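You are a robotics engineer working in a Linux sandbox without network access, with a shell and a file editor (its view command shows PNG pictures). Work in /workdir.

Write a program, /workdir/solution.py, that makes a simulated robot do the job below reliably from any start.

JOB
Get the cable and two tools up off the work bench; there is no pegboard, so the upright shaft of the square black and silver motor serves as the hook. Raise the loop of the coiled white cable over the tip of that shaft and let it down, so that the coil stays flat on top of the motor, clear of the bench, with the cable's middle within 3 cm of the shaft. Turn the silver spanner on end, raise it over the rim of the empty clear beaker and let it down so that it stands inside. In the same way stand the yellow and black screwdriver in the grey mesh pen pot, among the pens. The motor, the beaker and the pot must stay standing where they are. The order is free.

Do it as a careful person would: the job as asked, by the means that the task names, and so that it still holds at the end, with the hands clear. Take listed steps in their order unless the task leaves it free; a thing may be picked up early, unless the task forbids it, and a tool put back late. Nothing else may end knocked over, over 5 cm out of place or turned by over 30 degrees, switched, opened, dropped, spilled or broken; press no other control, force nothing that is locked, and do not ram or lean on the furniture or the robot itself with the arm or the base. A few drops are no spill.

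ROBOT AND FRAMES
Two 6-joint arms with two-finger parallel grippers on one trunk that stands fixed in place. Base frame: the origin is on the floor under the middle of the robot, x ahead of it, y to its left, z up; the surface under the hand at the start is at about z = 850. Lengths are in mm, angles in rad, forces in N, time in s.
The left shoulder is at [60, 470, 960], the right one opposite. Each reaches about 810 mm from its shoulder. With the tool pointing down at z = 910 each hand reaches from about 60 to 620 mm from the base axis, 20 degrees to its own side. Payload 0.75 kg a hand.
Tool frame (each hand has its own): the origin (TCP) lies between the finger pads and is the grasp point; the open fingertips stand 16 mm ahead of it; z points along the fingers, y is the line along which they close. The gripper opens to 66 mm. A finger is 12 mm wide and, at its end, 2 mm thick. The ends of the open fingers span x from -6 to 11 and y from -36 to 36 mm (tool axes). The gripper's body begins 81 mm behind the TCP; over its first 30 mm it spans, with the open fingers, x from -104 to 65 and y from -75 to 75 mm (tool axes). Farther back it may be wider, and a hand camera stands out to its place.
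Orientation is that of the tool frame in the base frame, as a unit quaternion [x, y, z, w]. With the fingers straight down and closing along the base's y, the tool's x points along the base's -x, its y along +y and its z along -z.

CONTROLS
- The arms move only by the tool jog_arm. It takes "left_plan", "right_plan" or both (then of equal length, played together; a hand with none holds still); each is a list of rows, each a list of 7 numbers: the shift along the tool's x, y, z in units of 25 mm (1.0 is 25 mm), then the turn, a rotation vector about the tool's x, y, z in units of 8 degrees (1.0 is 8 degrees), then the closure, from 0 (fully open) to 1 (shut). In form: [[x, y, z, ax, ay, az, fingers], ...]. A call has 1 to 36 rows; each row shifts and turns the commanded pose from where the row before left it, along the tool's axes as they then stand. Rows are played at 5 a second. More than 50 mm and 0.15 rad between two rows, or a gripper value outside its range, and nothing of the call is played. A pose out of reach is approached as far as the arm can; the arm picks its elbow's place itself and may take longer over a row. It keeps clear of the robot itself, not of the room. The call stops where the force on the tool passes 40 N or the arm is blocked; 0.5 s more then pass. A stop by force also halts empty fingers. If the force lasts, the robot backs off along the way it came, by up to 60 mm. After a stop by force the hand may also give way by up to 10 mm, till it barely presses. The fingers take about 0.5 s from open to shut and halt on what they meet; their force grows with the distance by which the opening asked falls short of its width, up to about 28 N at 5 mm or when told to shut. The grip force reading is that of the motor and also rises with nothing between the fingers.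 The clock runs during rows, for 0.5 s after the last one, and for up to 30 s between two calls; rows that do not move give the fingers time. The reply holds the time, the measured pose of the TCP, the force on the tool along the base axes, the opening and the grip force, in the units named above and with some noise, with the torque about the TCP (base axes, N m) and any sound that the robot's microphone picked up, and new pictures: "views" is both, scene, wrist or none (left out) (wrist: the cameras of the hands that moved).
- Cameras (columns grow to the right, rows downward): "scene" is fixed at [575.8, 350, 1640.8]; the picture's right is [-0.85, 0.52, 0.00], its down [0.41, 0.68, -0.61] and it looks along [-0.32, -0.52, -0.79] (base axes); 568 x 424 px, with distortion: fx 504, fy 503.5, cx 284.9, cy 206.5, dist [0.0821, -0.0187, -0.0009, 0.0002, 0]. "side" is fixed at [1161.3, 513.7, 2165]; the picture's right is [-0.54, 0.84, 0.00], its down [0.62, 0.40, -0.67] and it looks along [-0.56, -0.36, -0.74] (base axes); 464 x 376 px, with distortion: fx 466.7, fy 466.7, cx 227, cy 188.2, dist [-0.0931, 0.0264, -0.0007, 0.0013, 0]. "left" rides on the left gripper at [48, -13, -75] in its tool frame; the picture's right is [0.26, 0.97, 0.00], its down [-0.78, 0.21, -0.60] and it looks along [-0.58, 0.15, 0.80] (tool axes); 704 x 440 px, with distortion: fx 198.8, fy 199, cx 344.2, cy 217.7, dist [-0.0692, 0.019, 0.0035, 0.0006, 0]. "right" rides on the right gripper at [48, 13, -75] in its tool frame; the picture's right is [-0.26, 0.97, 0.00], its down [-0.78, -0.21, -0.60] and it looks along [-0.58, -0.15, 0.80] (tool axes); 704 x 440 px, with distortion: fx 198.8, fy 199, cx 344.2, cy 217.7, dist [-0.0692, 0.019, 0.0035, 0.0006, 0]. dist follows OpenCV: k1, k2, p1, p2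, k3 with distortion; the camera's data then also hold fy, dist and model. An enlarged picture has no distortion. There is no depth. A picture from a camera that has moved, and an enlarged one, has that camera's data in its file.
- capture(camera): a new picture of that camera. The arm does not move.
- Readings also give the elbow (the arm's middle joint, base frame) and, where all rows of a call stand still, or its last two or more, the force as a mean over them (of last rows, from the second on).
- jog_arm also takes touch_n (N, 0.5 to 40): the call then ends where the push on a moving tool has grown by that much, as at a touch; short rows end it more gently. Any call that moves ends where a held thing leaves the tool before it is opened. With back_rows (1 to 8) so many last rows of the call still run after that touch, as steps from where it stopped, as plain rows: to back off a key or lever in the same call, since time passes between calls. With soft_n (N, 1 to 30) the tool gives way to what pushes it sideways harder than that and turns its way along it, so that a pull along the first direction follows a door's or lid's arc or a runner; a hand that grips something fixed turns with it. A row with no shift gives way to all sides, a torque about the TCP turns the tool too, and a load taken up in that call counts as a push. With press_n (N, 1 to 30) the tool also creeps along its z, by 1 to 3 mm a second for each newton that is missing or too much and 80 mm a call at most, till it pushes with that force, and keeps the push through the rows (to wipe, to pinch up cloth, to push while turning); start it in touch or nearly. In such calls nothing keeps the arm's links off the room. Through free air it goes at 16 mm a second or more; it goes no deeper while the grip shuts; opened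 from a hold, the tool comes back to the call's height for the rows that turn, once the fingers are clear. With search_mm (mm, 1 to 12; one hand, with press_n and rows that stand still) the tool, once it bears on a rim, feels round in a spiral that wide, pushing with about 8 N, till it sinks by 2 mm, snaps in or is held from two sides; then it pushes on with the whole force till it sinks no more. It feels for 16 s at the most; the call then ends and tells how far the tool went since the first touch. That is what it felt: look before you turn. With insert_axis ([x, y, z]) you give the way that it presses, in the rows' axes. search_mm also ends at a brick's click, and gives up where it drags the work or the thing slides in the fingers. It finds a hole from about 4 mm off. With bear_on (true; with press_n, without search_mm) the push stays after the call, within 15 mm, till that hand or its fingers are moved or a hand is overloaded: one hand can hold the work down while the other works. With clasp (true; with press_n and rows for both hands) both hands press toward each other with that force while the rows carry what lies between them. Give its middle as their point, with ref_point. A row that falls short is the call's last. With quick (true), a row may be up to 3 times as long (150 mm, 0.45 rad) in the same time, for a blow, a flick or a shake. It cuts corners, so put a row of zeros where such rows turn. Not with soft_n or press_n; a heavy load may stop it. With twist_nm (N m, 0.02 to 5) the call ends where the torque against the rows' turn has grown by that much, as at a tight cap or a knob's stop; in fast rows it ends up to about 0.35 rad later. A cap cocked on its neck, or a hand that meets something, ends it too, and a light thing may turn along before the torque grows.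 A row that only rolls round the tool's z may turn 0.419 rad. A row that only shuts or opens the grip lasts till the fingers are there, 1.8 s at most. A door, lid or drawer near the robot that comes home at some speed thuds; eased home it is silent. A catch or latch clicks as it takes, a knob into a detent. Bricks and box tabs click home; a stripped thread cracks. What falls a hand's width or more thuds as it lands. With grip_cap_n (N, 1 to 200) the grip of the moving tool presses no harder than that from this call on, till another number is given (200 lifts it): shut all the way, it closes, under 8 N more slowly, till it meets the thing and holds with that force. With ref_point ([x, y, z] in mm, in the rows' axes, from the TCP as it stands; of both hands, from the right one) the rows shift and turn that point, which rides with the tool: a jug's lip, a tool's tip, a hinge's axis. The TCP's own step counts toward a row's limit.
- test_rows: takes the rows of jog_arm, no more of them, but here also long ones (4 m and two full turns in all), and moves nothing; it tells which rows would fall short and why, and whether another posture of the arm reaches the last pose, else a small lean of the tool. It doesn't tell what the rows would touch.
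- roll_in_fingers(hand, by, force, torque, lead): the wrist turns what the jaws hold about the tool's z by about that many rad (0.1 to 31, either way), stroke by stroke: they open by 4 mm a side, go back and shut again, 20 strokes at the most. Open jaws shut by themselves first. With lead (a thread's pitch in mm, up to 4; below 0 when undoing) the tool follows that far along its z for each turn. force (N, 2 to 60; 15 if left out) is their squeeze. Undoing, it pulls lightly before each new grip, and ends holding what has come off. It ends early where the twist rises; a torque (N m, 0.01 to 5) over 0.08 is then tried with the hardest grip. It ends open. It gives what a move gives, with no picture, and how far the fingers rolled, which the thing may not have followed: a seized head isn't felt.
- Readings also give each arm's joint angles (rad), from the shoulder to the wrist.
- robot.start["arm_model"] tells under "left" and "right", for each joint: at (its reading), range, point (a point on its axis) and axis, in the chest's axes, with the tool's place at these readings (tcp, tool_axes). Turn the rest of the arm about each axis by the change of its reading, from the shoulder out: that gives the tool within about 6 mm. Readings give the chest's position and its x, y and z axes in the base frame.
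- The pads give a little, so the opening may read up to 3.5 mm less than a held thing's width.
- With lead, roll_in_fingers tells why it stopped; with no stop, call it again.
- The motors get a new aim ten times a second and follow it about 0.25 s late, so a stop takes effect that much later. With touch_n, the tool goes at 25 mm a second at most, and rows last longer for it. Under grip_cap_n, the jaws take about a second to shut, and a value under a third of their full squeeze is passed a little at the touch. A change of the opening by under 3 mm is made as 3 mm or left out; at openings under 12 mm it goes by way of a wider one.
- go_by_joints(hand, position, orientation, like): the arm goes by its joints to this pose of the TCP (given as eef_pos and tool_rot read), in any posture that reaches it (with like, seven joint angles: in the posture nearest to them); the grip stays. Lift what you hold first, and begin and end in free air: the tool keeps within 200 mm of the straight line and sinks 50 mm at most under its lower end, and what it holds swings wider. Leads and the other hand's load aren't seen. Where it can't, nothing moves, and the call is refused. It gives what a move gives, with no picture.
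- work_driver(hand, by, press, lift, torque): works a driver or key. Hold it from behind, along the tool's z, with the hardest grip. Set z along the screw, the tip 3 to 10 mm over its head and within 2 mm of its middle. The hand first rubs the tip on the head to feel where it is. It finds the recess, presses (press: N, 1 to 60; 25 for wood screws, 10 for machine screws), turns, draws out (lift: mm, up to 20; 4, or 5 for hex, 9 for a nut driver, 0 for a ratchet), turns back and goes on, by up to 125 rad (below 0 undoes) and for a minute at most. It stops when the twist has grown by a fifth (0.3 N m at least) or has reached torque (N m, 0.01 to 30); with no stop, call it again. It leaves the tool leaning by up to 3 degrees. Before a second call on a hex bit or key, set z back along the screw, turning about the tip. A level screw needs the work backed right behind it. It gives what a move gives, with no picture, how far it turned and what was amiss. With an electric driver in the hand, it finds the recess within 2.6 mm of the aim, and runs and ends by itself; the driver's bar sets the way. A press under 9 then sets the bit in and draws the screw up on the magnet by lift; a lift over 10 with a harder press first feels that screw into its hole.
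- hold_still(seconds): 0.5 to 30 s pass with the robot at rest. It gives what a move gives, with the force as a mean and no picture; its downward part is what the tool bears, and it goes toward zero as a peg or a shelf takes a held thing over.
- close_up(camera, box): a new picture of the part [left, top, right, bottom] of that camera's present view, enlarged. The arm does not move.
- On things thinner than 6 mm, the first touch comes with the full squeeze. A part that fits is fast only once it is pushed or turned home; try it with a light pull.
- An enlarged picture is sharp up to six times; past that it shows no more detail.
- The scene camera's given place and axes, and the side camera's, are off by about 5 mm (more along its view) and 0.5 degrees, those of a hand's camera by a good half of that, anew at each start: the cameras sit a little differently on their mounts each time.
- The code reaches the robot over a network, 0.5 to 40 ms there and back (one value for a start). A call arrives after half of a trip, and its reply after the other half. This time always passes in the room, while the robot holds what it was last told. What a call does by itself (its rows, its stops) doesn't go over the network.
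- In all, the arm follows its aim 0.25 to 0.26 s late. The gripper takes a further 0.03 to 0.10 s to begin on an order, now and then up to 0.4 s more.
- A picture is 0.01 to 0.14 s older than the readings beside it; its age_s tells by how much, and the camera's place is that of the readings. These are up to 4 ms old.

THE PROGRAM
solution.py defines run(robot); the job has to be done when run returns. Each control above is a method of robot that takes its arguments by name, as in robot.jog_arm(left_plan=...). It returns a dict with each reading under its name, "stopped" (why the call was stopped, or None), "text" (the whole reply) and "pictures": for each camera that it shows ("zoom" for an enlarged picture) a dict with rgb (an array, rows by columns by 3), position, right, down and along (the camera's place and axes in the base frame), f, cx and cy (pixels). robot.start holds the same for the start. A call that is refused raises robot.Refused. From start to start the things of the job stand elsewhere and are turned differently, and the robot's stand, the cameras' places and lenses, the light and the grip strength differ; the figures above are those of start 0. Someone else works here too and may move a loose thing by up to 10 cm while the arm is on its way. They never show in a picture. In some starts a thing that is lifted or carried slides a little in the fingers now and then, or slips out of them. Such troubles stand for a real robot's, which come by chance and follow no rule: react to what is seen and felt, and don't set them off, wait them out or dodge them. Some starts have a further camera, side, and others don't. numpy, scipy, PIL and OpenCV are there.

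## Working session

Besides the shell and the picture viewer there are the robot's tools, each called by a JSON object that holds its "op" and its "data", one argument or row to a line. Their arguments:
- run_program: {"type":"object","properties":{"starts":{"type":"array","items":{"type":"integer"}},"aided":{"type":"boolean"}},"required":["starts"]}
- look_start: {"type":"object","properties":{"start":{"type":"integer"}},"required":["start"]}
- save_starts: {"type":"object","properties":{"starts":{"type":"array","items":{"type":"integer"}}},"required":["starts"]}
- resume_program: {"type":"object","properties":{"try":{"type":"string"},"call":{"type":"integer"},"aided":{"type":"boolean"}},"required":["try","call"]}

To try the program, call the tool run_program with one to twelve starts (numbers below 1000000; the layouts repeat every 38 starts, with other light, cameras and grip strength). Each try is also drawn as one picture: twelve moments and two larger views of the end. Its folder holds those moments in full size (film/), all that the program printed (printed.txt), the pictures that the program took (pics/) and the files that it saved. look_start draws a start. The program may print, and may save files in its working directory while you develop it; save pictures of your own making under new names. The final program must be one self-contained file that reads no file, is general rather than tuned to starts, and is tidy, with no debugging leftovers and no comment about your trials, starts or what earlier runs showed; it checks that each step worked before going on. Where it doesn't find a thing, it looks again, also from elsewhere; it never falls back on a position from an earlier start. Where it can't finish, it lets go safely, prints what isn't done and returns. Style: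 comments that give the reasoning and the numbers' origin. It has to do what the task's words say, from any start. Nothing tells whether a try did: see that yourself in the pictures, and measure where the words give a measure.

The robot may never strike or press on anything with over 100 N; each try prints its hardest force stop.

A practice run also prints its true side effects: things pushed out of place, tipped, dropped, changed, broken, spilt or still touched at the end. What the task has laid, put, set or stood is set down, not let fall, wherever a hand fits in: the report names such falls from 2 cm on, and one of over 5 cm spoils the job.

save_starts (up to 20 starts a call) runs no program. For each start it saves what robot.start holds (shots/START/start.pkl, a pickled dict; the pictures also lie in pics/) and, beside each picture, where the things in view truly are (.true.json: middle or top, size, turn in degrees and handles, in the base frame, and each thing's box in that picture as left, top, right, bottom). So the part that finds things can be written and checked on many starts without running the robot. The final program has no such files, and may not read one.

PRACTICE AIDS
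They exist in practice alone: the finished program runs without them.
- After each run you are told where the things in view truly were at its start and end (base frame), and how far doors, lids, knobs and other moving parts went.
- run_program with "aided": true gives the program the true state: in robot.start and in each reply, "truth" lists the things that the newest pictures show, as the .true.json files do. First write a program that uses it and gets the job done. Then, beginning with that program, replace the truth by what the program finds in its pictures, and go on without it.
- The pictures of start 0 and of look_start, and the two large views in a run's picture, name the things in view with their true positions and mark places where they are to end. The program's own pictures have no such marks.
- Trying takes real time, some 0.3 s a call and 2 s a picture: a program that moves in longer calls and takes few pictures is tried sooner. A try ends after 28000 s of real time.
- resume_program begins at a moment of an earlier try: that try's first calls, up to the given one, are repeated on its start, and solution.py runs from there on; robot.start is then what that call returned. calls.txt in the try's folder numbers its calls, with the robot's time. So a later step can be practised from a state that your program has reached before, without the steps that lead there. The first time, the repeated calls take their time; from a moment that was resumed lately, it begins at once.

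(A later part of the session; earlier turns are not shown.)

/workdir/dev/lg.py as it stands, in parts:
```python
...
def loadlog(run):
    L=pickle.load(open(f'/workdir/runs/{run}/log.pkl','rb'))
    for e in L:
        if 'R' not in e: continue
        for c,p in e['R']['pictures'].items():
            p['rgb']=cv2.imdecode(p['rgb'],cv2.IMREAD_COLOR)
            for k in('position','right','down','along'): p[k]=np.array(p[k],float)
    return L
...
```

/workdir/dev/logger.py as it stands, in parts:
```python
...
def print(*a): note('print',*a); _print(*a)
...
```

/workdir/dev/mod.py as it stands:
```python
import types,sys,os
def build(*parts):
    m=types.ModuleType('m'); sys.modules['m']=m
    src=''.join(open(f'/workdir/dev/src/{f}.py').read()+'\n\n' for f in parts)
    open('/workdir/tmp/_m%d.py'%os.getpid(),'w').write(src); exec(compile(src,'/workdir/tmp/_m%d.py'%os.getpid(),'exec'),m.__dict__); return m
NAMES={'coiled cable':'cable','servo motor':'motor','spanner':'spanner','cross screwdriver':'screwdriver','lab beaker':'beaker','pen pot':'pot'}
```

{"op": "run_program", "data": {
  "starts": [668,677,673,666,662,661,651,681,671,426],
  "aided": true
}}

```text
start 668: the program ran to its end; ended at 233 s after 144 calls; force stops 0; side effects: none; picture: runs/040_start668/film.png
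truly, at the start (base frame, mm): coiled cable middle [348.0, -60.0, 857.0], turned -90.0 degrees; servo motor middle [533.0, 21.0, 897.0], turned 82.0 degrees; spanner middle [281.0, -264.0, 854.0], turned 30.0 degrees; cross screwdriver middle [358.0, 333.0, 865.0], turned -89.0 degrees; pen pot top [350.0, 72.0, 854.0], turned -44.0 degrees; ballpoint pen middle [330.0, 92.0, 924.0], turned -44.0 degrees; ballpoint pen middle [343.0, 45.0, 924.0], turned -44.0 degrees; ballpoint pen middle [377.0, 79.0, 924.0], turned -45.0 degrees; pen pot middle [350.0, 72.0, 899.0], turned -44.0 degrees; lab beaker middle [476.0, -168.0, 897.0], turned 120.0 degrees; wooden ball middle [552.0, 143.0, 879.0], turned -90.0 degrees; turntable switch middle [522.0, -230.0, 905.0], turned to -25.0 degrees (shut -25.0, open 25.0); blue ball middle [552.0, 219.0, 882.0], turned -90.0 degrees; red ball middle [552.0, 295.0, 884.0], turned -90.0 degrees; ball tray middle [590.0, 219.0, 863.0], turned -90.0 degrees; grey bench drawer middle [421.0, 236.0, 724.0], slid to 0.0 (shut 0.0, open 330.0)
truly, at the end (base frame, mm): coiled cable middle [531.0, 14.0, 927.0], turned -161.0 degrees; servo motor middle [533.0, 21.0, 897.0], turned 82.0 degrees; spanner middle [485.0, -183.0, 928.0], turned 128.0 degrees; beaker top [475.0, -166.0, 854.0], turned 120.0 degrees; cross screwdriver middle [362.0, 81.0, 944.0], turned -149.0 degrees; pen pot top [350.0, 72.0, 854.0], turned -44.0 degrees; ballpoint pen middle [330.0, 92.0, 924.0], turned -44.0 degrees; hex key middle [360.0, -456.0, 853.0], turned -90.0 degrees; ballpoint pen middle [343.0, 45.0, 924.0], turned -44.0 degrees; ballpoint pen middle [355.0, 52.0, 921.0], turned -52.0 degrees; pen pot middle [350.0, 72.0, 899.0], turned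 -44.0 degrees; jar lid middle [290.0, 630.0, 949.0], turned -90.0 degrees; lab beaker middle [475.0, -167.0, 897.0], turned 120.0 degrees; turntable switch middle [522.0, -230.0, 905.0], turned to -25.0 degrees (shut -25.0, open 25.0); speed dial middle [528.0, -380.0, 910.0], turned to -50.0 degrees (shut -50.0, open 50.0); bead jar middle [290.0, 630.0, 901.0], turned -90.0 degrees
truly, parts that move: turntable switch turns from -25 (shut) to 25 (open) degrees: -25 at the start, -25 to -25 on the way, -25 at the end; grey bench drawer slides from 0 (shut) to 330 (open) mm: 0 at the start, 0 to 0 on the way, 0 at the end; roll timer switch turns from -25 (shut) to 25 (open) degrees: -25 at the start, -25 to -25 on the way, -25 at the end; reset button slides from 0 (shut) to 4 (open) mm: -0 at the start, -0 to -0 on the way, -0 at the end; bench scale tare button slides from 0 (shut) to 2 (open) mm: -0 at the start, -0 to -0 on the way, -0 at the end; speed dial turns from -50 (shut) to 50 (open) degrees: -50 at the start, -50 to -50 on the way, -50 at the end; turntable platter turns from 0 (shut) to 360 (open) degrees: 0 at the start, 0 to 0 on the way, 0 at the end; touch meter switch turns from -25 (shut) to 25 (open) degrees: 25 at the start, 25 to 25 on the way, 25 at the end
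The cable is in its place at the motor.
The spanner is in its place at the beaker.
The screwdriver is in its place at the pot.

start 677: the program ran to its end; ended at 270 s after 152 calls; force stops 0; side effects: none; picture: runs/040_start677/film.png
truly, at the start (base frame, mm): coiled cable middle [468.0, -77.0, 857.0], turned -90.0 degrees; servo motor middle [571.0, -23.0, 897.0], turned 131.0 degrees; spanner middle [376.0, -242.0, 854.0], turned 69.0 degrees; beaker top [504.0, -290.0, 854.0], turned 34.0 degrees; cross screwdriver middle [364.0, 247.0, 865.0], turned 136.0 degrees; pen pot top [370.0, 99.0, 854.0], turned 70.0 degrees; ballpoint pen middle [352.0, 121.0, 924.0], turned 69.0 degrees; ballpoint pen middle [360.0, 73.0, 924.0], turned 70.0 degrees; ballpoint pen middle [398.0, 104.0, 924.0], turned 70.0 degrees; pen pot middle [370.0, 99.0, 899.0], turned 70.0 degrees; lab beaker middle [503.0, -291.0, 897.0], turned 34.0 degrees; turntable switch middle [572.0, -230.0, 905.0], turned to -25.0 degrees (shut -25.0, open 25.0); speed dial middle [578.0, -380.0, 910.0], turned to -50.0 degrees (shut -50.0, open 50.0); hex key middle [373.0, -500.0, 853.0], turned -90.0 degrees; wooden ball middle [565.0, 99.0, 879.0], turned -90.0 degrees; blue ball middle [565.0, 175.0, 882.0], turned -90.0 degrees
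truly, at the end (base frame, mm): coiled cable middle [577.0, -23.0, 927.0], turned -13.0 degrees; servo motor middle [571.0, -23.0, 897.0], turned 131.0 degrees; spanner middle [516.0, -304.0, 929.0], turned 137.0 degrees; beaker top [504.0, -290.0, 854.0], turned 35.0 degrees; cross screwdriver middle [382.0, 108.0, 944.0], turned -145.0 degrees; pen pot top [370.0, 99.0, 854.0], turned 70.0 degrees; ballpoint pen middle [352.0, 121.0, 924.0], turned 69.0 degrees; ballpoint pen middle [361.0, 73.0, 924.0], turned 70.0 degrees; ballpoint pen middle [386.0, 82.0, 921.0], turned 56.0 degrees; pen pot middle [370.0, 99.0, 899.0], turned 70.0 degrees; hex key middle [373.0, -500.0, 853.0], turned -90.0 degrees; lab beaker middle [502.0, -291.0, 897.0], turned 35.0 degrees; jar lid middle [340.0, 630.0, 949.0], turned -90.0 degrees; bead jar middle [340.0, 630.0, 901.0], turned -90.0 degrees; turntable switch middle [572.0, -230.0, 905.0], turned to -25.0 degrees (shut -25.0, open 25.0); speed dial middle [578.0, -380.0, 910.0], turned to -50.0 degrees (shut -50.0, open 50.0)
truly, parts that move: turntable switch turns from -25 (shut) to 25 (open) degrees: -25 at the start, -25 to -25 on the way, -25 at the end; speed dial turns from -50 (shut) to 50 (open) degrees: -50 at the start, -50 to -50 on the way, -50 at the end; reset button slides from 0 (shut) to 4 (open) mm: -0 at the start, -0 to -0 on the way, -0 at the end; touch meter switch turns from -25 (shut) to 25 (open) degrees: 25 at the start, 25 to 25 on the way, 25 at the end; roll timer switch turns from -25 (shut) to 25 (open) degrees: -25 at the start, -25 to -25 on the way, -25 at the end; turntable platter turns from 0 (shut) to 360 (open) degrees: 0 at the start, 0 to 0 on the way, 0 at the end; touch meter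 cup slides from -1 (shut) to 6 (open) mm: 0 at the start, 0 to 0 on the way, 0 at the end; bench scale tare button slides from 0 (shut) to 2 (open) mm: -0 at the start, -0 to -0 on the way, -0 at the end
Setback: the cable is no longer under the hand.
The cable is in its place at the motor.
The spanner is in its place at the beaker.
The screwdriver is in its place at the pot.

start 673: the program ran to its end; ended at 250 s after 143 calls; force stops 0; side effects: none; picture: runs/040_start673/film.png
truly, at the start (base frame, mm): coiled cable middle [316.0, 29.0, 857.0], turned -90.0 degrees; servo motor middle [558.0, -24.0, 897.0], turned -9.0 degrees; spanner middle [424.0, -209.0, 854.0], turned 96.0 degrees; beaker top [499.0, -316.0, 854.0], turned -85.0 degrees; cross screwdriver middle [395.0, 150.0, 865.0], turned -98.0 degrees; pen pot top [510.0, 170.0, 854.0], turned -37.0 degrees; ballpoint pen middle [487.0, 187.0, 924.0], turned -37.0 degrees; ballpoint pen middle [507.0, 142.0, 924.0], turned -36.0 degrees; pen pot middle [510.0, 170.0, 899.0], turned -37.0 degrees; ballpoint pen middle [536.0, 181.0, 924.0], turned -37.0 degrees; lab beaker middle [499.0, -314.0, 897.0], turned -85.0 degrees; turntable switch middle [572.0, -180.0, 905.0], turned to -25.0 degrees (shut -25.0, open 25.0); speed dial middle [578.0, -330.0, 910.0], turned to -50.0 degrees (shut -50.0, open 50.0); hex key middle [439.0, -450.0, 853.0], turned -90.0 degrees; wooden ball middle [631.0, 149.0, 879.0], turned -90.0 degrees; blue ball middle [631.0, 225.0, 882.0], turned -90.0 degrees
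truly, at the end (base frame, mm): coiled cable middle [553.0, -32.0, 927.0], turned -103.0 degrees; servo motor middle [558.0, -24.0, 897.0], turned -9.0 degrees; spanner middle [512.0, -329.0, 930.0], turned -44.0 degrees; beaker top [498.0, -315.0, 854.0], turned -86.0 degrees; cross screwdriver middle [504.0, 157.0, 944.0], turned 64.0 degrees; pen pot top [510.0, 171.0, 854.0], turned -37.0 degrees; ballpoint pen middle [488.0, 188.0, 924.0], turned -37.0 degrees; lab beaker middle [498.0, -314.0, 897.0], turned -86.0 degrees; hex key middle [439.0, -450.0, 853.0], turned -90.0 degrees; ballpoint pen middle [519.0, 168.0, 914.0], turned -48.0 degrees; ballpoint pen middle [534.0, 185.0, 924.0], turned -38.0 degrees; pen pot middle [510.0, 171.0, 899.0], turned -37.0 degrees; speed dial middle [578.0, -330.0, 910.0], turned to -50.0 degrees (shut -50.0, open 50.0); jar lid middle [340.0, 680.0, 949.0], turned -90.0 degrees
truly, parts that move: turntable switch turns from -25 (shut) to 25 (open) degrees: -25 at the start, -25 to -25 on the way, -25 at the end; speed dial turns from -50 (shut) to 50 (open) degrees: -50 at the start, -50 to -50 on the way, -50 at the end; grey bench drawer slides from 0 (shut) to 330 (open) mm: 0 at the start, 0 to 0 on the way, 0 at the end; roll timer switch turns from -25 (shut) to 25 (open) degrees: -25 at the start, -25 to -25 on the way, -25 at the end; reset button slides from 0 (shut) to 4 (open) mm: -0 at the start, -0 to -0 on the way, -0 at the end; turntable platter turns from 0 (shut) to 360 (open) degrees: 0 at the start, 0 to 0 on the way, 0 at the end; touch meter switch turns from -25 (shut) to 25 (open) degrees: 25 at the start, 25 to 25 on the way, 25 at the end; zero button slides from 0 (shut) to 4 (open) mm: -0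 at the start, -0 to -0 on the way, -0 at the end
The cable is in its place at the motor.
The spanner is in its place at the beaker.
The screwdriver is in its place at the pot.

start 666: the program ran to its end; ended at 247 s after 139 calls; force stops 1, the hardest at 41 N; side effects: none; picture: runs/040_start666/film.png
truly, at the start (base frame, mm): coiled cable middle [248.0, -17.0, 857.0], turned -90.0 degrees; servo motor middle [448.0, -68.0, 897.0], turned -83.0 degrees; spanner middle [287.0, -201.0, 854.0], turned 102.0 degrees; beaker top [424.0, -195.0, 854.0], turned -81.0 degrees; cross screwdriver middle [326.0, 207.0, 865.0], turned 20.0 degrees; pen pot top [387.0, 45.0, 854.0], turned -69.0 degrees; ballpoint pen middle [377.0, 71.0, 924.0], turned -69.0 degrees; ballpoint pen middle [369.0, 23.0, 924.0], turned -69.0 degrees; ballpoint pen middle [415.0, 40.0, 924.0], turned -70.0 degrees; pen pot middle [387.0, 45.0, 899.0], turned -69.0 degrees; lab beaker middle [424.0, -193.0, 897.0], turned -81.0 degrees; wooden ball middle [499.0, 149.0, 879.0], turned -90.0 degrees; turntable switch middle [522.0, -180.0, 905.0], turned to -25.0 degrees (shut -25.0, open 25.0); blue ball middle [499.0, 225.0, 882.0], turned -90.0 degrees; red ball middle [499.0, 301.0, 884.0], turned -90.0 degrees; ball tray middle [537.0, 225.0, 863.0], turned -90.0 degrees
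truly, at the end (base frame, mm): coiled cable middle [453.0, -68.0, 927.0], turned 3.0 degrees; servo motor middle [448.0, -68.0, 897.0], turned -83.0 degrees; spanner middle [436.0, -210.0, 929.0], turned 133.0 degrees; cross screwdriver middle [369.0, 44.0, 944.0], turned 37.0 degrees; pen pot top [387.0, 45.0, 854.0], turned -70.0 degrees; hex key middle [307.0, -450.0, 853.0], turned -90.0 degrees; lab beaker middle [424.0, -193.0, 897.0], turned -81.0 degrees; ballpoint pen middle [377.0, 72.0, 924.0], turned -68.0 degrees; ballpoint pen middle [371.0, 23.0, 924.0], turned -69.0 degrees; red ball middle [499.0, 301.0, 884.0], turned -90.0 degrees; ballpoint pen middle [414.0, 39.0, 924.0], turned -71.0 degrees; pen pot middle [387.0, 45.0, 899.0], turned -70.0 degrees; blue ball middle [499.0, 225.0, 882.0], turned -90.0 degrees; speed dial middle [528.0, -330.0, 910.0], turned to -50.0 degrees (shut -50.0, open 50.0); turntable switch middle [522.0, -180.0, 905.0], turned to -25.0 degrees (shut -25.0, open 25.0); wooden ball middle [499.0, 149.0, 879.0], turned -90.0 degrees
truly, parts that move: turntable switch turns from -25 (shut) to 25 (open) degrees: -25 at the start, -25 to -25 on the way, -25 at the end; speed dial turns from -50 (shut) to 50 (open) degrees: -50 at the start, -50 to -50 on the way, -50 at the end; reset button slides from 0 (shut) to 4 (open) mm: -0 at the start, -0 to -0 on the way, -0 at the end; roll timer switch turns from -25 (shut) to 25 (open) degrees: -25 at the start, -25 to -25 on the way, -25 at the end; turntable platter turns from 0 (shut) to 360 (open) degrees: 0 at the start, 0 to 0 on the way, 0 at the end
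The cable is in its place at the motor.
The spanner is in its place at the beaker.
The screwdriver is in its place at the pot.

start 662: the program ran to its end; ended at 240 s after 146 calls; force stops 0; side effects: none; picture: runs/040_start662/film.png
truly, at the start (base frame, mm): coiled cable middle [414.0, -55.0, 857.0], turned -90.0 degrees; servo motor middle [509.0, -15.0, 897.0], turned -18.0 degrees; spanner middle [354.0, -214.0, 854.0], turned -76.0 degrees; beaker top [495.0, -218.0, 854.0], turned 69.0 degrees; cross screwdriver middle [312.0, 303.0, 865.0], turned 88.0 degrees; pen pot top [415.0, 110.0, 854.0], turned 152.0 degrees; ballpoint pen middle [391.0, 96.0, 924.0], turned 151.0 degrees; ballpoint pen middle [414.0, 138.0, 924.0], turned 152.0 degrees; ballpoint pen middle [440.0, 96.0, 924.0], turned 152.0 degrees; pen pot middle [415.0, 110.0, 899.0], turned 152.0 degrees; lab beaker middle [494.0, -220.0, 897.0], turned 69.0 degrees; wooden ball middle [533.0, 149.0, 879.0], turned -90.0 degrees; turntable switch middle [572.0, -180.0, 905.0], turned to -25.0 degrees (shut -25.0, open 25.0); blue ball middle [533.0, 225.0, 882.0], turned -90.0 degrees; red ball middle [533.0, 301.0, 884.0], turned -90.0 degrees; ball tray middle [571.0, 225.0, 863.0], turned -90.0 degrees
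truly, at the end (base frame, mm): coiled cable middle [506.0, -17.0, 927.0], turned -103.0 degrees; servo motor middle [510.0, -16.0, 897.0], turned -18.0 degrees; spanner middle [510.0, -228.0, 929.0], turned 145.0 degrees; beaker top [495.0, -218.0, 854.0], turned 69.0 degrees; cross screwdriver middle [399.0, 113.0, 944.0], turned 18.0 degrees; pen pot top [415.0, 110.0, 854.0], turned 152.0 degrees; ballpoint pen middle [413.0, 138.0, 924.0], turned 152.0 degrees; hex key middle [341.0, -450.0, 853.0], turned -90.0 degrees; ballpoint pen middle [427.0, 93.0, 921.0], turned 148.0 degrees; pen pot middle [415.0, 110.0, 899.0], turned 152.0 degrees; ballpoint pen middle [440.0, 97.0, 924.0], turned 151.0 degrees; lab beaker middle [494.0, -220.0, 897.0], turned 69.0 degrees; red ball middle [533.0, 301.0, 884.0], turned -90.0 degrees; blue ball middle [533.0, 225.0, 882.0], turned -90.0 degrees; speed dial middle [578.0, -330.0, 910.0], turned to -50.0 degrees (shut -50.0, open 50.0); wooden ball middle [533.0, 149.0, 879.0], turned -90.0 degrees
truly, parts that move: turntable switch turns from -25 (shut) to 25 (open) degrees: -25 at the start, -25 to -25 on the way, -25 at the end; speed dial turns from -50 (shut) to 50 (open) degrees: -50 at the start, -50 to -50 on the way, -50 at the end; reset button slides from 0 (shut) to 4 (open) mm: -0 at the start, -0 to -0 on the way, -0 at the end; roll timer switch turns from -25 (shut) to 25 (open) degrees: -25 at the start, -25 to -25 on the way, -25 at the end; touch meter switch turns from -25 (shut) to 25 (open) degrees: 25 at the start, 25 to 25 on the way, 25 at the end; turntable platter turns from 0 (shut) to 360 (open) degrees: 0 at the start, 0 to 0 on the way, 0 at the end; grey bench drawer slides from 0 (shut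) to 330 (open) mm: 0 at the start, 0 to 0 on the way, 0 at the end
Setback: the spanner is no longer under the hand.
The cable is in its place at the motor.
The spanner is in its place at the beaker.
The screwdriver is in its place at the pot.

start 661: the program ran to its end; ended at 269 s after 153 calls; force stops 0; side effects: none; picture: runs/040_start661/film.png
truly, at the start (base frame, mm): coiled cable middle [374.0, -152.0, 857.0], turned -90.0 degrees; servo motor middle [539.0, -179.0, 897.0], turned 19.0 degrees; spanner middle [296.0, -190.0, 854.0], turned 94.0 degrees; beaker top [397.0, -377.0, 854.0], turned 4.0 degrees; cross screwdriver middle [416.0, 258.0, 865.0], turned 168.0 degrees; pen pot top [489.0, -46.0, 854.0], turned -71.0 degrees; ballpoint pen middle [480.0, -19.0, 924.0], turned -71.0 degrees; ballpoint pen middle [471.0, -67.0, 924.0], turned -70.0 degrees; pen pot middle [489.0, -46.0, 899.0], turned -71.0 degrees; ballpoint pen middle [516.0, -52.0, 924.0], turned -71.0 degrees; lab beaker middle [395.0, -377.0, 897.0], turned 4.0 degrees; turntable switch middle [572.0, -230.0, 905.0], turned to -25.0 degrees (shut -25.0, open 25.0); wooden ball middle [602.0, 64.0, 879.0], turned -90.0 degrees; blue ball middle [602.0, 140.0, 882.0], turned -90.0 degrees; speed dial middle [578.0, -380.0, 910.0], turned to -50.0 degrees (shut -50.0, open 50.0); red ball middle [602.0, 216.0, 884.0], turned -90.0 degrees
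truly, at the end (base frame, mm): coiled cable middle [529.0, -174.0, 927.0], turned 175.0 degrees; servo motor middle [540.0, -178.0, 897.0], turned 19.0 degrees; spanner middle [413.0, -387.0, 930.0], turned -31.0 degrees; cross screwdriver middle [472.0, -39.0, 945.0], turned 22.0 degrees; pen pot top [489.0, -46.0, 854.0], turned -71.0 degrees; lab beaker middle [395.0, -377.0, 897.0], turned 4.0 degrees; jar lid middle [340.0, 630.0, 949.0], turned -90.0 degrees; ballpoint pen middle [471.0, -67.0, 924.0], turned -70.0 degrees; hex key middle [410.0, -535.0, 853.0], turned -90.0 degrees; bead jar middle [340.0, 630.0, 901.0], turned -90.0 degrees; turntable switch middle [572.0, -230.0, 905.0], turned to -25.0 degrees (shut -25.0, open 25.0)
truly, parts that move: turntable switch turns from -25 (shut) to 25 (open) degrees: -25 at the start, -25 to -25 on the way, -25 at the end; speed dial turns from -50 (shut) to 50 (open) degrees: -50 at the start, -50 to -50 on the way, -50 at the end; touch meter switch turns from -25 (shut) to 25 (open) degrees: 25 at the start, 25 to 25 on the way, 25 at the end; reset button slides from 0 (shut) to 4 (open) mm: -0 at the start, -0 to -0 on the way, -0 at the end; roll timer switch turns from -25 (shut) to 25 (open) degrees: -25 at the start, -25 to -25 on the way, -25 at the end; turntable platter turns from 0 (shut) to 360 (open) degrees: 0 at the start, 0 to 0 on the way, 0 at the end; zero button slides from 0 (shut) to 4 (open) mm: -0 at the start, -0 to -0 on the way, -0 at the end; bench scale tare button slides from 0 (shut) to 2 (open) mm: -0 at the start, -0 to -0 on the way, -0 at the end
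Setback: the spanner is no longer under the hand.
The cable is in its place at the motor.
The spanner is in its place at the beaker.
The screwdriver is in its place at the pot.

start 651: the program ran to its end; ended at 279 s after 145 calls; force stops 0; side effects: none; picture: runs/040_start651/film.png
truly, at the start (base frame, mm): coiled cable middle [337.0, 4.0, 857.0], turned -90.0 degrees; servo motor middle [355.0, -112.0, 897.0], turned 1.0 degrees; spanner middle [275.0, -165.0, 854.0], turned -104.0 degrees; beaker top [406.0, -212.0, 854.0], turned -106.0 degrees; cross screwdriver middle [257.0, 230.0, 865.0], turned -92.0 degrees; pen pot top [353.0, 186.0, 854.0], turned 0.0 degrees; ballpoint pen middle [325.0, 186.0, 924.0], turned 0.0 degrees; ballpoint pen middle [367.0, 162.0, 924.0], turned 0.0 degrees; ballpoint pen middle [367.0, 210.0, 924.0], turned -1.0 degrees; lab beaker middle [406.0, -210.0, 897.0], turned -106.0 degrees; pen pot middle [353.0, 186.0, 899.0], turned 0.0 degrees; turntable switch middle [522.0, -180.0, 905.0], turned to -25.0 degrees (shut -25.0, open 25.0); wooden ball middle [502.0, 149.0, 879.0], turned -90.0 degrees; speed dial middle [528.0, -330.0, 910.0], turned to -50.0 degrees (shut -50.0, open 50.0); blue ball middle [502.0, 225.0, 882.0], turned -90.0 degrees; red ball middle [502.0, 301.0, 884.0], turned -90.0 degrees
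truly, at the end (base frame, mm): coiled cable middle [354.0, -103.0, 927.0], turned 76.0 degrees; servo motor middle [355.0, -112.0, 897.0], turned 1.0 degrees; spanner middle [407.0, -193.0, 930.0], turned 96.0 degrees; beaker top [406.0, -212.0, 854.0], turned -106.0 degrees; cross screwdriver middle [352.0, 170.0, 943.0], turned 89.0 degrees; pen pot top [353.0, 186.0, 854.0], turned 0.0 degrees; hex key middle [310.0, -450.0, 853.0], turned -90.0 degrees; jar lid middle [290.0, 680.0, 949.0], turned -90.0 degrees; bead jar middle [290.0, 680.0, 901.0], turned -90.0 degrees; touch meter switch middle [533.0, -472.0, 910.0], turned to 25.0 degrees (shut -25.0, open 25.0); chequered calibration board middle [420.0, 680.0, 913.0], turned -90.0 degrees; ballpoint pen middle [368.0, 209.0, 924.0], turned 0.0 degrees; zero button middle [529.0, -565.0, 909.0], slid to -0.0 (shut 0.0, open 4.0); ballpoint pen middle [326.0, 183.0, 924.0], turned 0.0 degrees; bench scale tare button middle [514.0, 445.0, 869.0], slid to -0.0 (shut 0.0, open 2.0); speed dial middle [528.0, -330.0, 910.0], turned to -50.0 degrees (shut -50.0, open 50.0)
truly, parts that move: turntable switch turns from -25 (shut) to 25 (open) degrees: -25 at the start, -25 to -25 on the way, -25 at the end; speed dial turns from -50 (shut) to 50 (open) degrees: -50 at the start, -50 to -50 on the way, -50 at the end; bench scale tare button slides from 0 (shut) to 2 (open) mm: -0 at the start, -0 to -0 on the way, -0 at the end; zero button slides from 0 (shut) to 4 (open) mm: -0 at the start, -0 to -0 on the way, -0 at the end; touch meter switch turns from -25 (shut) to 25 (open) degrees: 25 at the start, 25 to 25 on the way, 25 at the end; grey bench drawer slides from 0 (shut) to 330 (open) mm: 0 at the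 start, 0 to 0 on the way, 0 at the end; reset button slides from 0 (shut) to 4 (open) mm: -0 at the start, -0 to -0 on the way, -0 at the end; roll timer switch turns from -25 (shut) to 25 (open) degrees: -25 at the start, -25 to -25 on the way, -25 at the end
The cable is in its place at the motor.
The spanner is in its place at the beaker.
The screwdriver is in its place at the pot.

start 681: the program ran to its end; ended at 251 s after 139 calls; force stops 0; side effects: none; picture: runs/040_start681/film.png
truly, at the start (base frame, mm): coiled cable middle [303.0, -69.0, 857.0], turned -90.0 degrees; servo motor middle [471.0, -84.0, 897.0], turned 147.0 degrees; spanner middle [305.0, -264.0, 854.0], turned 88.0 degrees; beaker top [411.0, -189.0, 854.0], turned -144.0 degrees; cross screwdriver middle [354.0, 205.0, 865.0], turned 23.0 degrees; pen pot top [346.0, 49.0, 854.0], turned 100.0 degrees; ballpoint pen middle [320.0, 59.0, 924.0], turned 99.0 degrees; ballpoint pen middle [367.0, 67.0, 924.0], turned 100.0 degrees; ballpoint pen middle [351.0, 21.0, 924.0], turned 100.0 degrees; pen pot middle [346.0, 49.0, 899.0], turned 100.0 degrees; lab beaker middle [412.0, -188.0, 897.0], turned -144.0 degrees; wooden ball middle [519.0, 99.0, 879.0], turned -90.0 degrees; blue ball middle [519.0, 175.0, 882.0], turned -90.0 degrees; turntable switch middle [572.0, -230.0, 905.0], turned to -25.0 degrees (shut -25.0, open 25.0); red ball middle [519.0, 251.0, 884.0], turned -90.0 degrees; ball tray middle [557.0, 175.0, 863.0], turned -90.0 degrees
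truly, at the end (base frame, mm): coiled cable middle [465.0, -76.0, 927.0], turned 150.0 degrees; servo motor middle [471.0, -84.0, 897.0], turned 147.0 degrees; spanner middle [428.0, -196.0, 929.0], turned 162.0 degrees; beaker top [411.0, -189.0, 854.0], turned -144.0 degrees; cross screwdriver middle [334.0, 38.0, 943.0], turned 71.0 degrees; pen pot top [346.0, 49.0, 854.0], turned 99.0 degrees; ballpoint pen middle [320.0, 59.0, 924.0], turned 99.0 degrees; lab beaker middle [412.0, -188.0, 897.0], turned -144.0 degrees; ballpoint pen middle [367.0, 67.0, 924.0], turned 100.0 degrees; hex key middle [327.0, -500.0, 853.0], turned -90.0 degrees; pen pot middle [346.0, 49.0, 899.0], turned 99.0 degrees; ballpoint pen middle [351.0, 21.0, 924.0], turned 99.0 degrees; red ball middle [519.0, 251.0, 884.0], turned -90.0 degrees; blue ball middle [519.0, 175.0, 882.0], turned -90.0 degrees
truly, parts that move: turntable switch turns from -25 (shut) to 25 (open) degrees: -25 at the start, -25 to -25 on the way, -25 at the end; speed dial turns from -50 (shut) to 50 (open) degrees: -50 at the start, -50 to -50 on the way, -50 at the end; reset button slides from 0 (shut) to 4 (open) mm: -0 at the start, -0 to -0 on the way, -0 at the end; roll timer switch turns from -25 (shut) to 25 (open) degrees: -25 at the start, -25 to -25 on the way, -25 at the end; touch meter switch turns from -25 (shut) to 25 (open) degrees: 25 at the start, 25 to 25 on the way, 25 at the end; turntable platter turns from 0 (shut) to 360 (open) degrees: 0 at the start, 0 to 0 on the way, 0 at the end
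The cable is in its place at the motor.
The spanner is in its place at the beaker.
The screwdriver is in its place at the pot.

start 671: the program ran to its end; ended at 244 s after 132 calls; force stops 0; side effects: none; picture: runs/040_start671/film.png
truly, at the start (base frame, mm): coiled cable middle [266.0, -166.0, 857.0], turned -90.0 degrees; servo motor middle [367.0, -128.0, 897.0], turned 107.0 degrees; spanner middle [290.0, -353.0, 854.0], turned -152.0 degrees; beaker top [358.0, -223.0, 854.0], turned 102.0 degrees; cross screwdriver middle [345.0, 195.0, 865.0], turned -83.0 degrees; pen pot top [514.0, -52.0, 854.0], turned -92.0 degrees; ballpoint pen middle [489.0, -66.0, 924.0], turned -91.0 degrees; ballpoint pen middle [515.0, -24.0, 924.0], turned -92.0 degrees; lab beaker middle [358.0, -225.0, 897.0], turned 102.0 degrees; pen pot middle [514.0, -52.0, 899.0], turned -92.0 degrees; ballpoint pen middle [538.0, -67.0, 924.0], turned -92.0 degrees; wooden ball middle [552.0, 75.0, 879.0], turned -90.0 degrees; speed dial middle [528.0, -330.0, 910.0], turned to -50.0 degrees (shut -50.0, open 50.0); blue ball middle [552.0, 151.0, 882.0], turned -90.0 degrees; turntable switch middle [522.0, -180.0, 905.0], turned to -25.0 degrees (shut -25.0, open 25.0); red ball middle [552.0, 227.0, 884.0], turned -90.0 degrees
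truly, at the end (base frame, mm): coiled cable middle [377.0, -133.0, 927.0], turned -16.0 degrees; servo motor middle [367.0, -128.0, 897.0], turned 107.0 degrees; spanner middle [363.0, -243.0, 928.0], turned 120.0 degrees; cross screwdriver middle [500.0, -41.0, 943.0], turned -4.0 degrees; pen pot top [515.0, -53.0, 854.0], turned -92.0 degrees; lab beaker middle [358.0, -225.0, 897.0], turned 103.0 degrees; hex key middle [360.0, -524.0, 853.0], turned -90.0 degrees; speed dial middle [528.0, -330.0, 910.0], turned to -50.0 degrees (shut -50.0, open 50.0); turntable switch middle [522.0, -180.0, 905.0], turned to -25.0 degrees (shut -25.0, open 25.0); ballpoint pen middle [491.0, -67.0, 924.0], turned -91.0 degrees; red ball middle [552.0, 227.0, 884.0], turned -90.0 degrees; touch meter switch middle [533.0, -472.0, 910.0], turned to 25.0 degrees (shut -25.0, open 25.0)
truly, parts that move: speed dial turns from -50 (shut) to 50 (open) degrees: -50 at the start, -50 to -50 on the way, -50 at the end; turntable switch turns from -25 (shut) to 25 (open) degrees: -25 at the start, -25 to -25 on the way, -25 at the end; touch meter switch turns from -25 (shut) to 25 (open) degrees: 25 at the start, 25 to 25 on the way, 25 at the end; reset button slides from 0 (shut) to 4 (open) mm: -0 at the start, -0 to -0 on the way, -0 at the end; roll timer switch turns from -25 (shut) to 25 (open) degrees: -25 at the start, -25 to -25 on the way, -25 at the end; zero button slides from 0 (shut) to 4 (open) mm: -0 at the start, -0 to -0 on the way, -0 at the end; turntable platter turns from 0 (shut) to 360 (open) degrees: 0 at the start, 0 to 0 on the way, 0 at the end
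The cable is in its place at the motor.
The spanner is in its place at the beaker.
The screwdriver is in its place at the pot.

start 426: the program ran to its end; ended at 377 s after 233 calls; force stops 0; side effects: none; picture: runs/040_start426/film.png
truly, at the start (base frame, mm): coiled cable middle [261.0, 73.0, 857.0], turned -90.0 degrees; servo motor middle [417.0, 35.0, 897.0], turned -58.0 degrees; spanner middle [398.0, -97.0, 854.0], turned 5.0 degrees; beaker top [410.0, -226.0, 854.0], turned -159.0 degrees; cross screwdriver middle [330.0, 226.0, 865.0], turned -90.0 degrees; pen pot top [421.0, 206.0, 854.0], turned 52.0 degrees; ballpoint pen middle [411.0, 232.0, 924.0], turned 51.0 degrees; ballpoint pen middle [449.0, 202.0, 924.0], turned 52.0 degrees; ballpoint pen middle [403.0, 184.0, 924.0], turned 52.0 degrees; pen pot middle [421.0, 206.0, 899.0], turned 52.0 degrees; blue ball middle [552.0, 241.0, 882.0], turned -90.0 degrees; red ball middle [552.0, 317.0, 884.0], turned -90.0 degrees; wooden ball middle [552.0, 165.0, 879.0], turned -90.0 degrees; ball tray middle [590.0, 241.0, 863.0], turned -90.0 degrees; steel ball middle [628.0, 241.0, 874.0], turned -90.0 degrees; lab beaker middle [412.0, -225.0, 897.0], turned -159.0 degrees
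truly, at the end (base frame, mm): coiled cable middle [411.0, 28.0, 927.0], turned -132.0 degrees; servo motor middle [417.0, 35.0, 897.0], turned -58.0 degrees; spanner middle [415.0, -209.0, 929.0], turned -105.0 degrees; beaker top [410.0, -227.0, 854.0], turned -159.0 degrees; cross screwdriver middle [415.0, 185.0, 940.0], turned 70.0 degrees; lab beaker middle [411.0, -226.0, 897.0], turned -159.0 degrees; ballpoint pen middle [399.0, 221.0, 923.0], turned 51.0 degrees; hex key middle [360.0, -434.0, 853.0], turned -90.0 degrees; bead jar middle [290.0, 730.0, 901.0], turned -90.0 degrees; ballpoint pen middle [397.0, 205.0, 922.0], turned 39.0 degrees; chequered calibration board middle [420.0, 730.0, 913.0], turned -90.0 degrees; ballpoint pen middle [449.0, 204.0, 924.0], turned 52.0 degrees; pen pot middle [421.0, 206.0, 899.0], turned 52.0 degrees; speed dial middle [528.0, -280.0, 910.0], turned to -50.0 degrees (shut -50.0, open 50.0); slotted board foot middle [420.0, 730.0, 865.0], turned -90.0 degrees; red ball middle [552.0, 317.0, 884.0], turned -90.0 degrees
truly, parts that move: turntable switch turns from -25 (shut) to 25 (open) degrees: -25 at the start, -25 to -25 on the way, -25 at the end; speed dial turns from -50 (shut) to 50 (open) degrees: -50 at the start, -50 to -50 on the way, -50 at the end; touch meter switch turns from -25 (shut) to 25 (open) degrees: 25 at the start, 25 to 25 on the way, 25 at the end; grey bench drawer slides from 0 (shut) to 330 (open) mm: 0 at the start, 0 to 0 on the way, 0 at the end; roll timer switch turns from -25 (shut) to 25 (open) degrees: -25 at the start, -25 to -25 on the way, -25 at the end; reset button slides from 0 (shut) to 4 (open) mm: -0 at the start, -0 to -0 on the way, -0 at the end; turntable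 platter turns from 0 (shut) to 360 (open) degrees: 0 at the start, 0 to 0 on the way, 0 at the end; bench scale tare button slides from 0 (shut) to 2 (open) mm: -0 at the start, -0 to -0 on the way, -0 at the end
Setback: the cable could not be brought into place.
Setback: the right arm was stopped in row 11 (right hand): the held thing left the tool; the commanded pose is now the measured one.
The cable is in its place at the motor.
The spanner is in its place at the beaker.
The screwdriver is in its place at the pot.
```

```bash
cd /workdir/dev; python lg.py 040_start426 0 135 q | grep -v "hover\|standing" | cut -c1-200; python sv2.py 040_start426 sight cable
```

```text
     # lookout cable True <254 90 856 az-89 el0> [[0.91 <260 92 856 az-90 el0>] [0.87 <256 90 856 az-86 el0>] [0.56 <254 94 856 az-85 el0>]] P <194 42 1028 az-140 el-25>  TRUE [261  73 857] -90
     # down cable 0.44 <230 109 867 az-137 el-24> <230 105 868 az-137 el-23>  TRUE [261  73 857] -90
     # shut cable 10.00 <231 107 868 az-137 el-24>  TRUE [249  65 859] -108
     # sight cable 0.51 0.83 1 <411 45 973 az-90 el0> <403 41 973 az-107 el6> <411 34 850 az32 el0> [P] False <389 65 985 az-140 el-23>  TRUE [400  23 975] -110
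     # below cable 0.35 [-0.6 -1.8 -8. ] P  TRUE [401  23 974] -110
     # sight cable 0.34 0.56 1 <415 43 975 az-119 el0> <412 35 975 az-119 el-6> <411 34 850 az32 el0> [P] False <406 72 990 az-154 el-29>  TRUE [411  28 982] -120
     # below cable 0.35 [ 4.1 10.4 16. ] P  TRUE [411  27 982] -120
     # sight cable 0.54 0.89 1 <413 44 974 az-105 el0> <417 46 974 az-107 el1> <411 34 850 az32 el0> [P] False <397 69 986 az-138 el-24>  TRUE [412  25 967] -105
     # below cable 0.31 [ -6.2  -4.3 -10. ] P  TRUE [412  25 967] -105
     # print Setback: the cable could not be brought into place. 
     # lookout cable True <251 78 856 az-108 el0> [[0.73 <262 79 856 az-109 el0>] [0.49 <268 80 856 az-117 el0>] [0.36 <258 91 856 az-103 el0>]] P <177 39 994 az-117 el-39>  TRUE [252  63 857] -109
     # down cable 1.18 <226 96 867 az-139 el-38> <226 96 868 az-138 el-38>  TRUE [252  63 857] -109
     # shut cable 12.40 <227 97 867 az-139 el-38>  TRUE [244  58 857] -123
     # sight cable 0.46 0.67 1 <418 44 974 az-119 el0> <406 36 974 az-133 el-1> <412 33 850 az33 el0> [P] False <397 66 985 az-150 el-37>  TRUE [399  26 974] -133
     # below cable 0.32 [1.2 4.8 6. ] P  TRUE [399  26 974] -133
     # sight cable 0.45 0.72 1 <418 42 971 az-135 el0> <421 42 971 az-137 el1> <412 33 850 az33 el0> [P] False <404 69 981 az-150 el-36>  TRUE [411  32 972] -135
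     # below cable 0.32 [0.3 4.  6. ] P  TRUE [411  32 972] -135
     # lowered cable -0.31 <404 69 938 az-150 el-37> <406 65 938 az-149 el-37>  TRUE [411  28 927] -132
     # sight cable 0.52 0.72 1 <421 39 927 az-134 el0> <419 40 927 az-132 el0> <412 33 850 az33 el0> [P] True <406 66 938 az-149 el-37>  TRUE [411  28 927] -132
     # in place cable 0.72  TRUE [411  28 927] -132
     # lookout spanner True <392 -103 854 az-175 el0> [[0.78 <404 -105 854 az-174 el0>] [0.71 <409 -105 854 az-173 el0>] [0.51 <403 -96 854 az-165 el0>]] P <330 -107 1025 az6 el20>  TRUE [398 -97 854]
     # down spanner -2.05 <347 -108 867 az6 el20> <350 -106 865 az6 el20>  TRUE [398 -97 854] 5
     # shut spanner 12.00 <353 -110 866 az6 el20>  TRUE [ 399 -101  854] 6
     # print Setback: the right arm was stopped in row 11 (right hand): the held thing left the tool; the commanded pose is now the measured one. 
```

View /workdir/tmp/a.png

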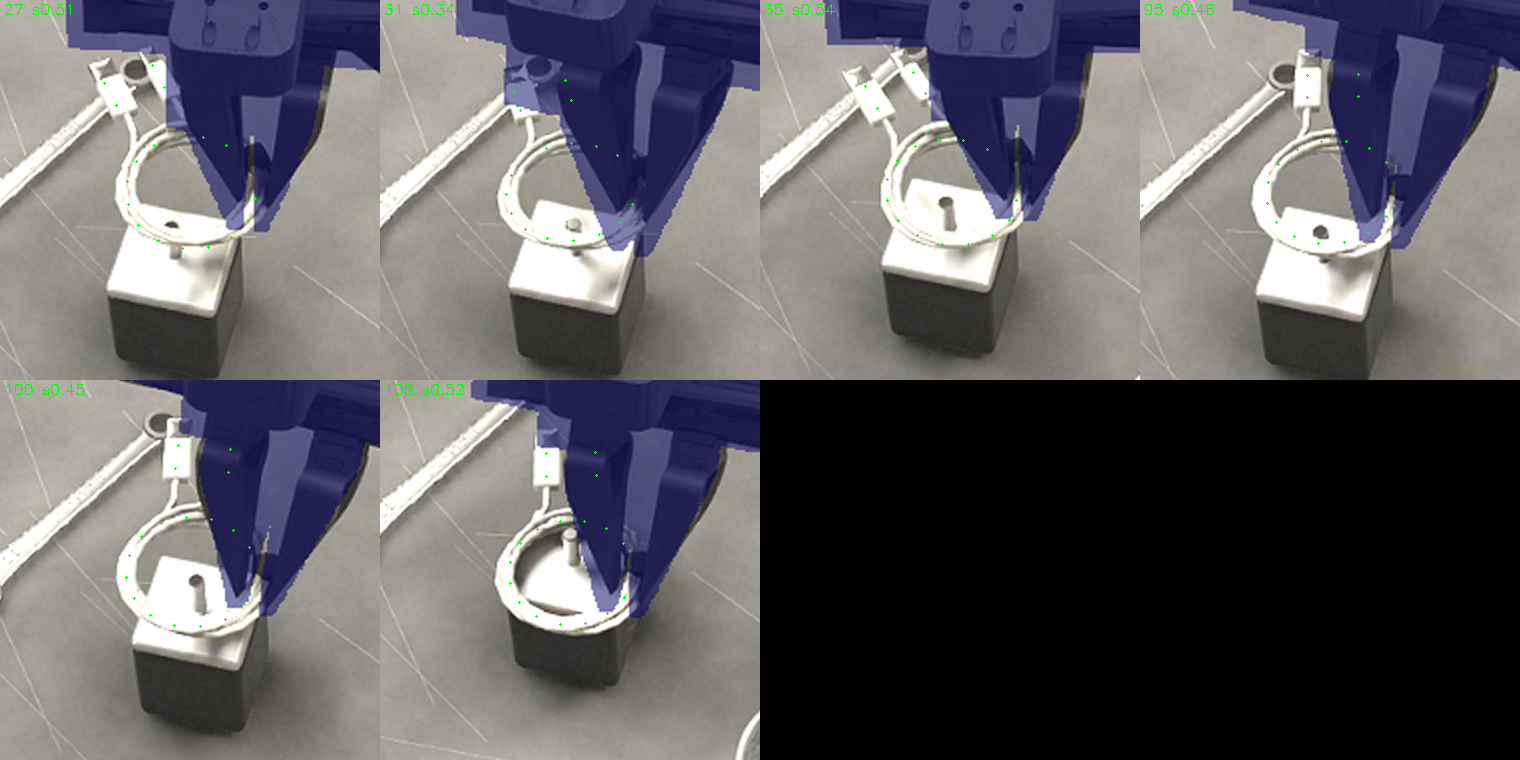

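```bash
cd /workdir/dev; python - <<'E'
from lg import *
for e in loadlog('040_start426'):
    if e['name']=='jog_arm' and 20<e['n']<70:
        R=Rot.from_quat(e['R']['left_tool_rot']).as_matrix(); print(e['n'],np.array(e['R']['left_eef_pos']),'y-bearing %.0f lean %.0f'%(np.degrees(np.arctan2(R[1,1],R[0,1])),np.degrees(np.arccos(-R[2,2]))),np.array(e['R']['left_joint angles']))
    elif e['name']=='note' and e['words'][0]=='sight': print('sight')
E
```

```text
22 [236.9 108.  868.1] y-bearing 132 lean 24 [ 1.3  0.4  0.   1.7 -0.4  1.2  2.2]
23 [235.2 110.6 979.4] y-bearing 132 lean 25 [ 1.3  0.3  0.   1.5 -0.4  1.6  2.1]
24 [ 384.1   65.3 1001.1] y-bearing 130 lean 23 [ 1.   0.6  0.   0.9 -0.4  1.7  1.7]
25 [388.7  65.  984.7] y-bearing 130 lean 24 [ 1.   0.7  0.   0.9 -0.4  1.7  1.7]
sight
29 [407.   70.7 997.5] y-bearing 118 lean 30 [ 1.   0.7  0.   0.9 -0.5  1.6  1.5]
sight
33 [398.2  67.1 978.2] y-bearing 132 lean 24 [ 1.   0.7  0.   0.8 -0.4  1.7  1.7]
sight
37 [414.4  66.9 986.4] y-bearing 105 lean 23 [ 1.   0.7  0.   0.9 -0.4  1.6  1.2]
40 [432.1  59.1 983.1] y-bearing 75 lean 23 [ 1.   0.6  0.   1.1 -0.4  1.3  0.7]
43 [439.4   4.8 978.3] y-bearing -15 lean 23 [ 0.8  0.7  0.   0.8  0.3  1.3 -1.1]
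46 [445.4  43.5 977.3] y-bearing 45 lean 27 [ 0.9  0.5  0.   1.2 -0.2  1.   0.1]
49 [443.1  21.2 985.8] y-bearing 15 lean 24 [ 0.8  0.6  0.   1.1  0.1  1.1 -0.5]
50 [447.2  24.2 978.5] y-bearing 14 lean 23 [ 0.8  0.6  0.   1.1  0.1  1.1 -0.5]
53 [415.1  64.9 989.1] y-bearing 105 lean 23 [ 1.   0.7  0.   0.9 -0.4  1.6  1.2]
56 [432.1  56.6 982. ] y-bearing 75 lean 23 [ 1.   0.6  0.   1.  -0.4  1.3  0.7]
59 [239.  108.4 987.8] y-bearing 132 lean 24 [ 1.3  0.3  0.   1.5 -0.4  1.6  2.1]
60 [236.2 110.5 989.8] y-bearing 132 lean 25 [ 1.3  0.3  0.   1.5 -0.4  1.6  2.1]
61 [235.7 106.5 995.1] y-bearing 132 lean 24 [ 1.3  0.3  0.   1.5 -0.4  1.6  2.1]
62 [238.6 104.7 927.6] y-bearing 132 lean 23 [ 1.3  0.3  0.   1.7 -0.4  1.3  2.2]
63 [239.3 107.3 907.9] y-bearing 132 lean 24 [ 1.3  0.4  0.   1.7 -0.4  1.3  2.2]
64 [239.5 108.1 882.1] y-bearing 132 lean 24 [ 1.3  0.4  0.   1.7 -0.4  1.3  2.2]
65 [239.8 106.5 868.5] y-bearing 132 lean 24 [ 1.3  0.4  0.   1.7 -0.4  1.2  2.2]
66 [239.8 106.6 868.5] y-bearing 132 lean 24 [ 1.3  0.4  0.   1.7 -0.4  1.2  2.2]
67 [239.1 111.4 869.6] y-bearing 132 lean 25 [ 1.3  0.4  0.   1.7 -0.4  1.2  2.2]
68 [ 238.2  108.1 1003.4] y-bearing 132 lean 25 [ 1.3  0.3  0.   1.4 -0.4  1.6  2. ]
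69 [ 278.8  470.8 1144.2] y-bearing 90 lean 3 [-0.  -0.4  0.   1.7  0.   1.9 -0. ]
sight
sight
sight
sight
sight
sight
sight
sight
```

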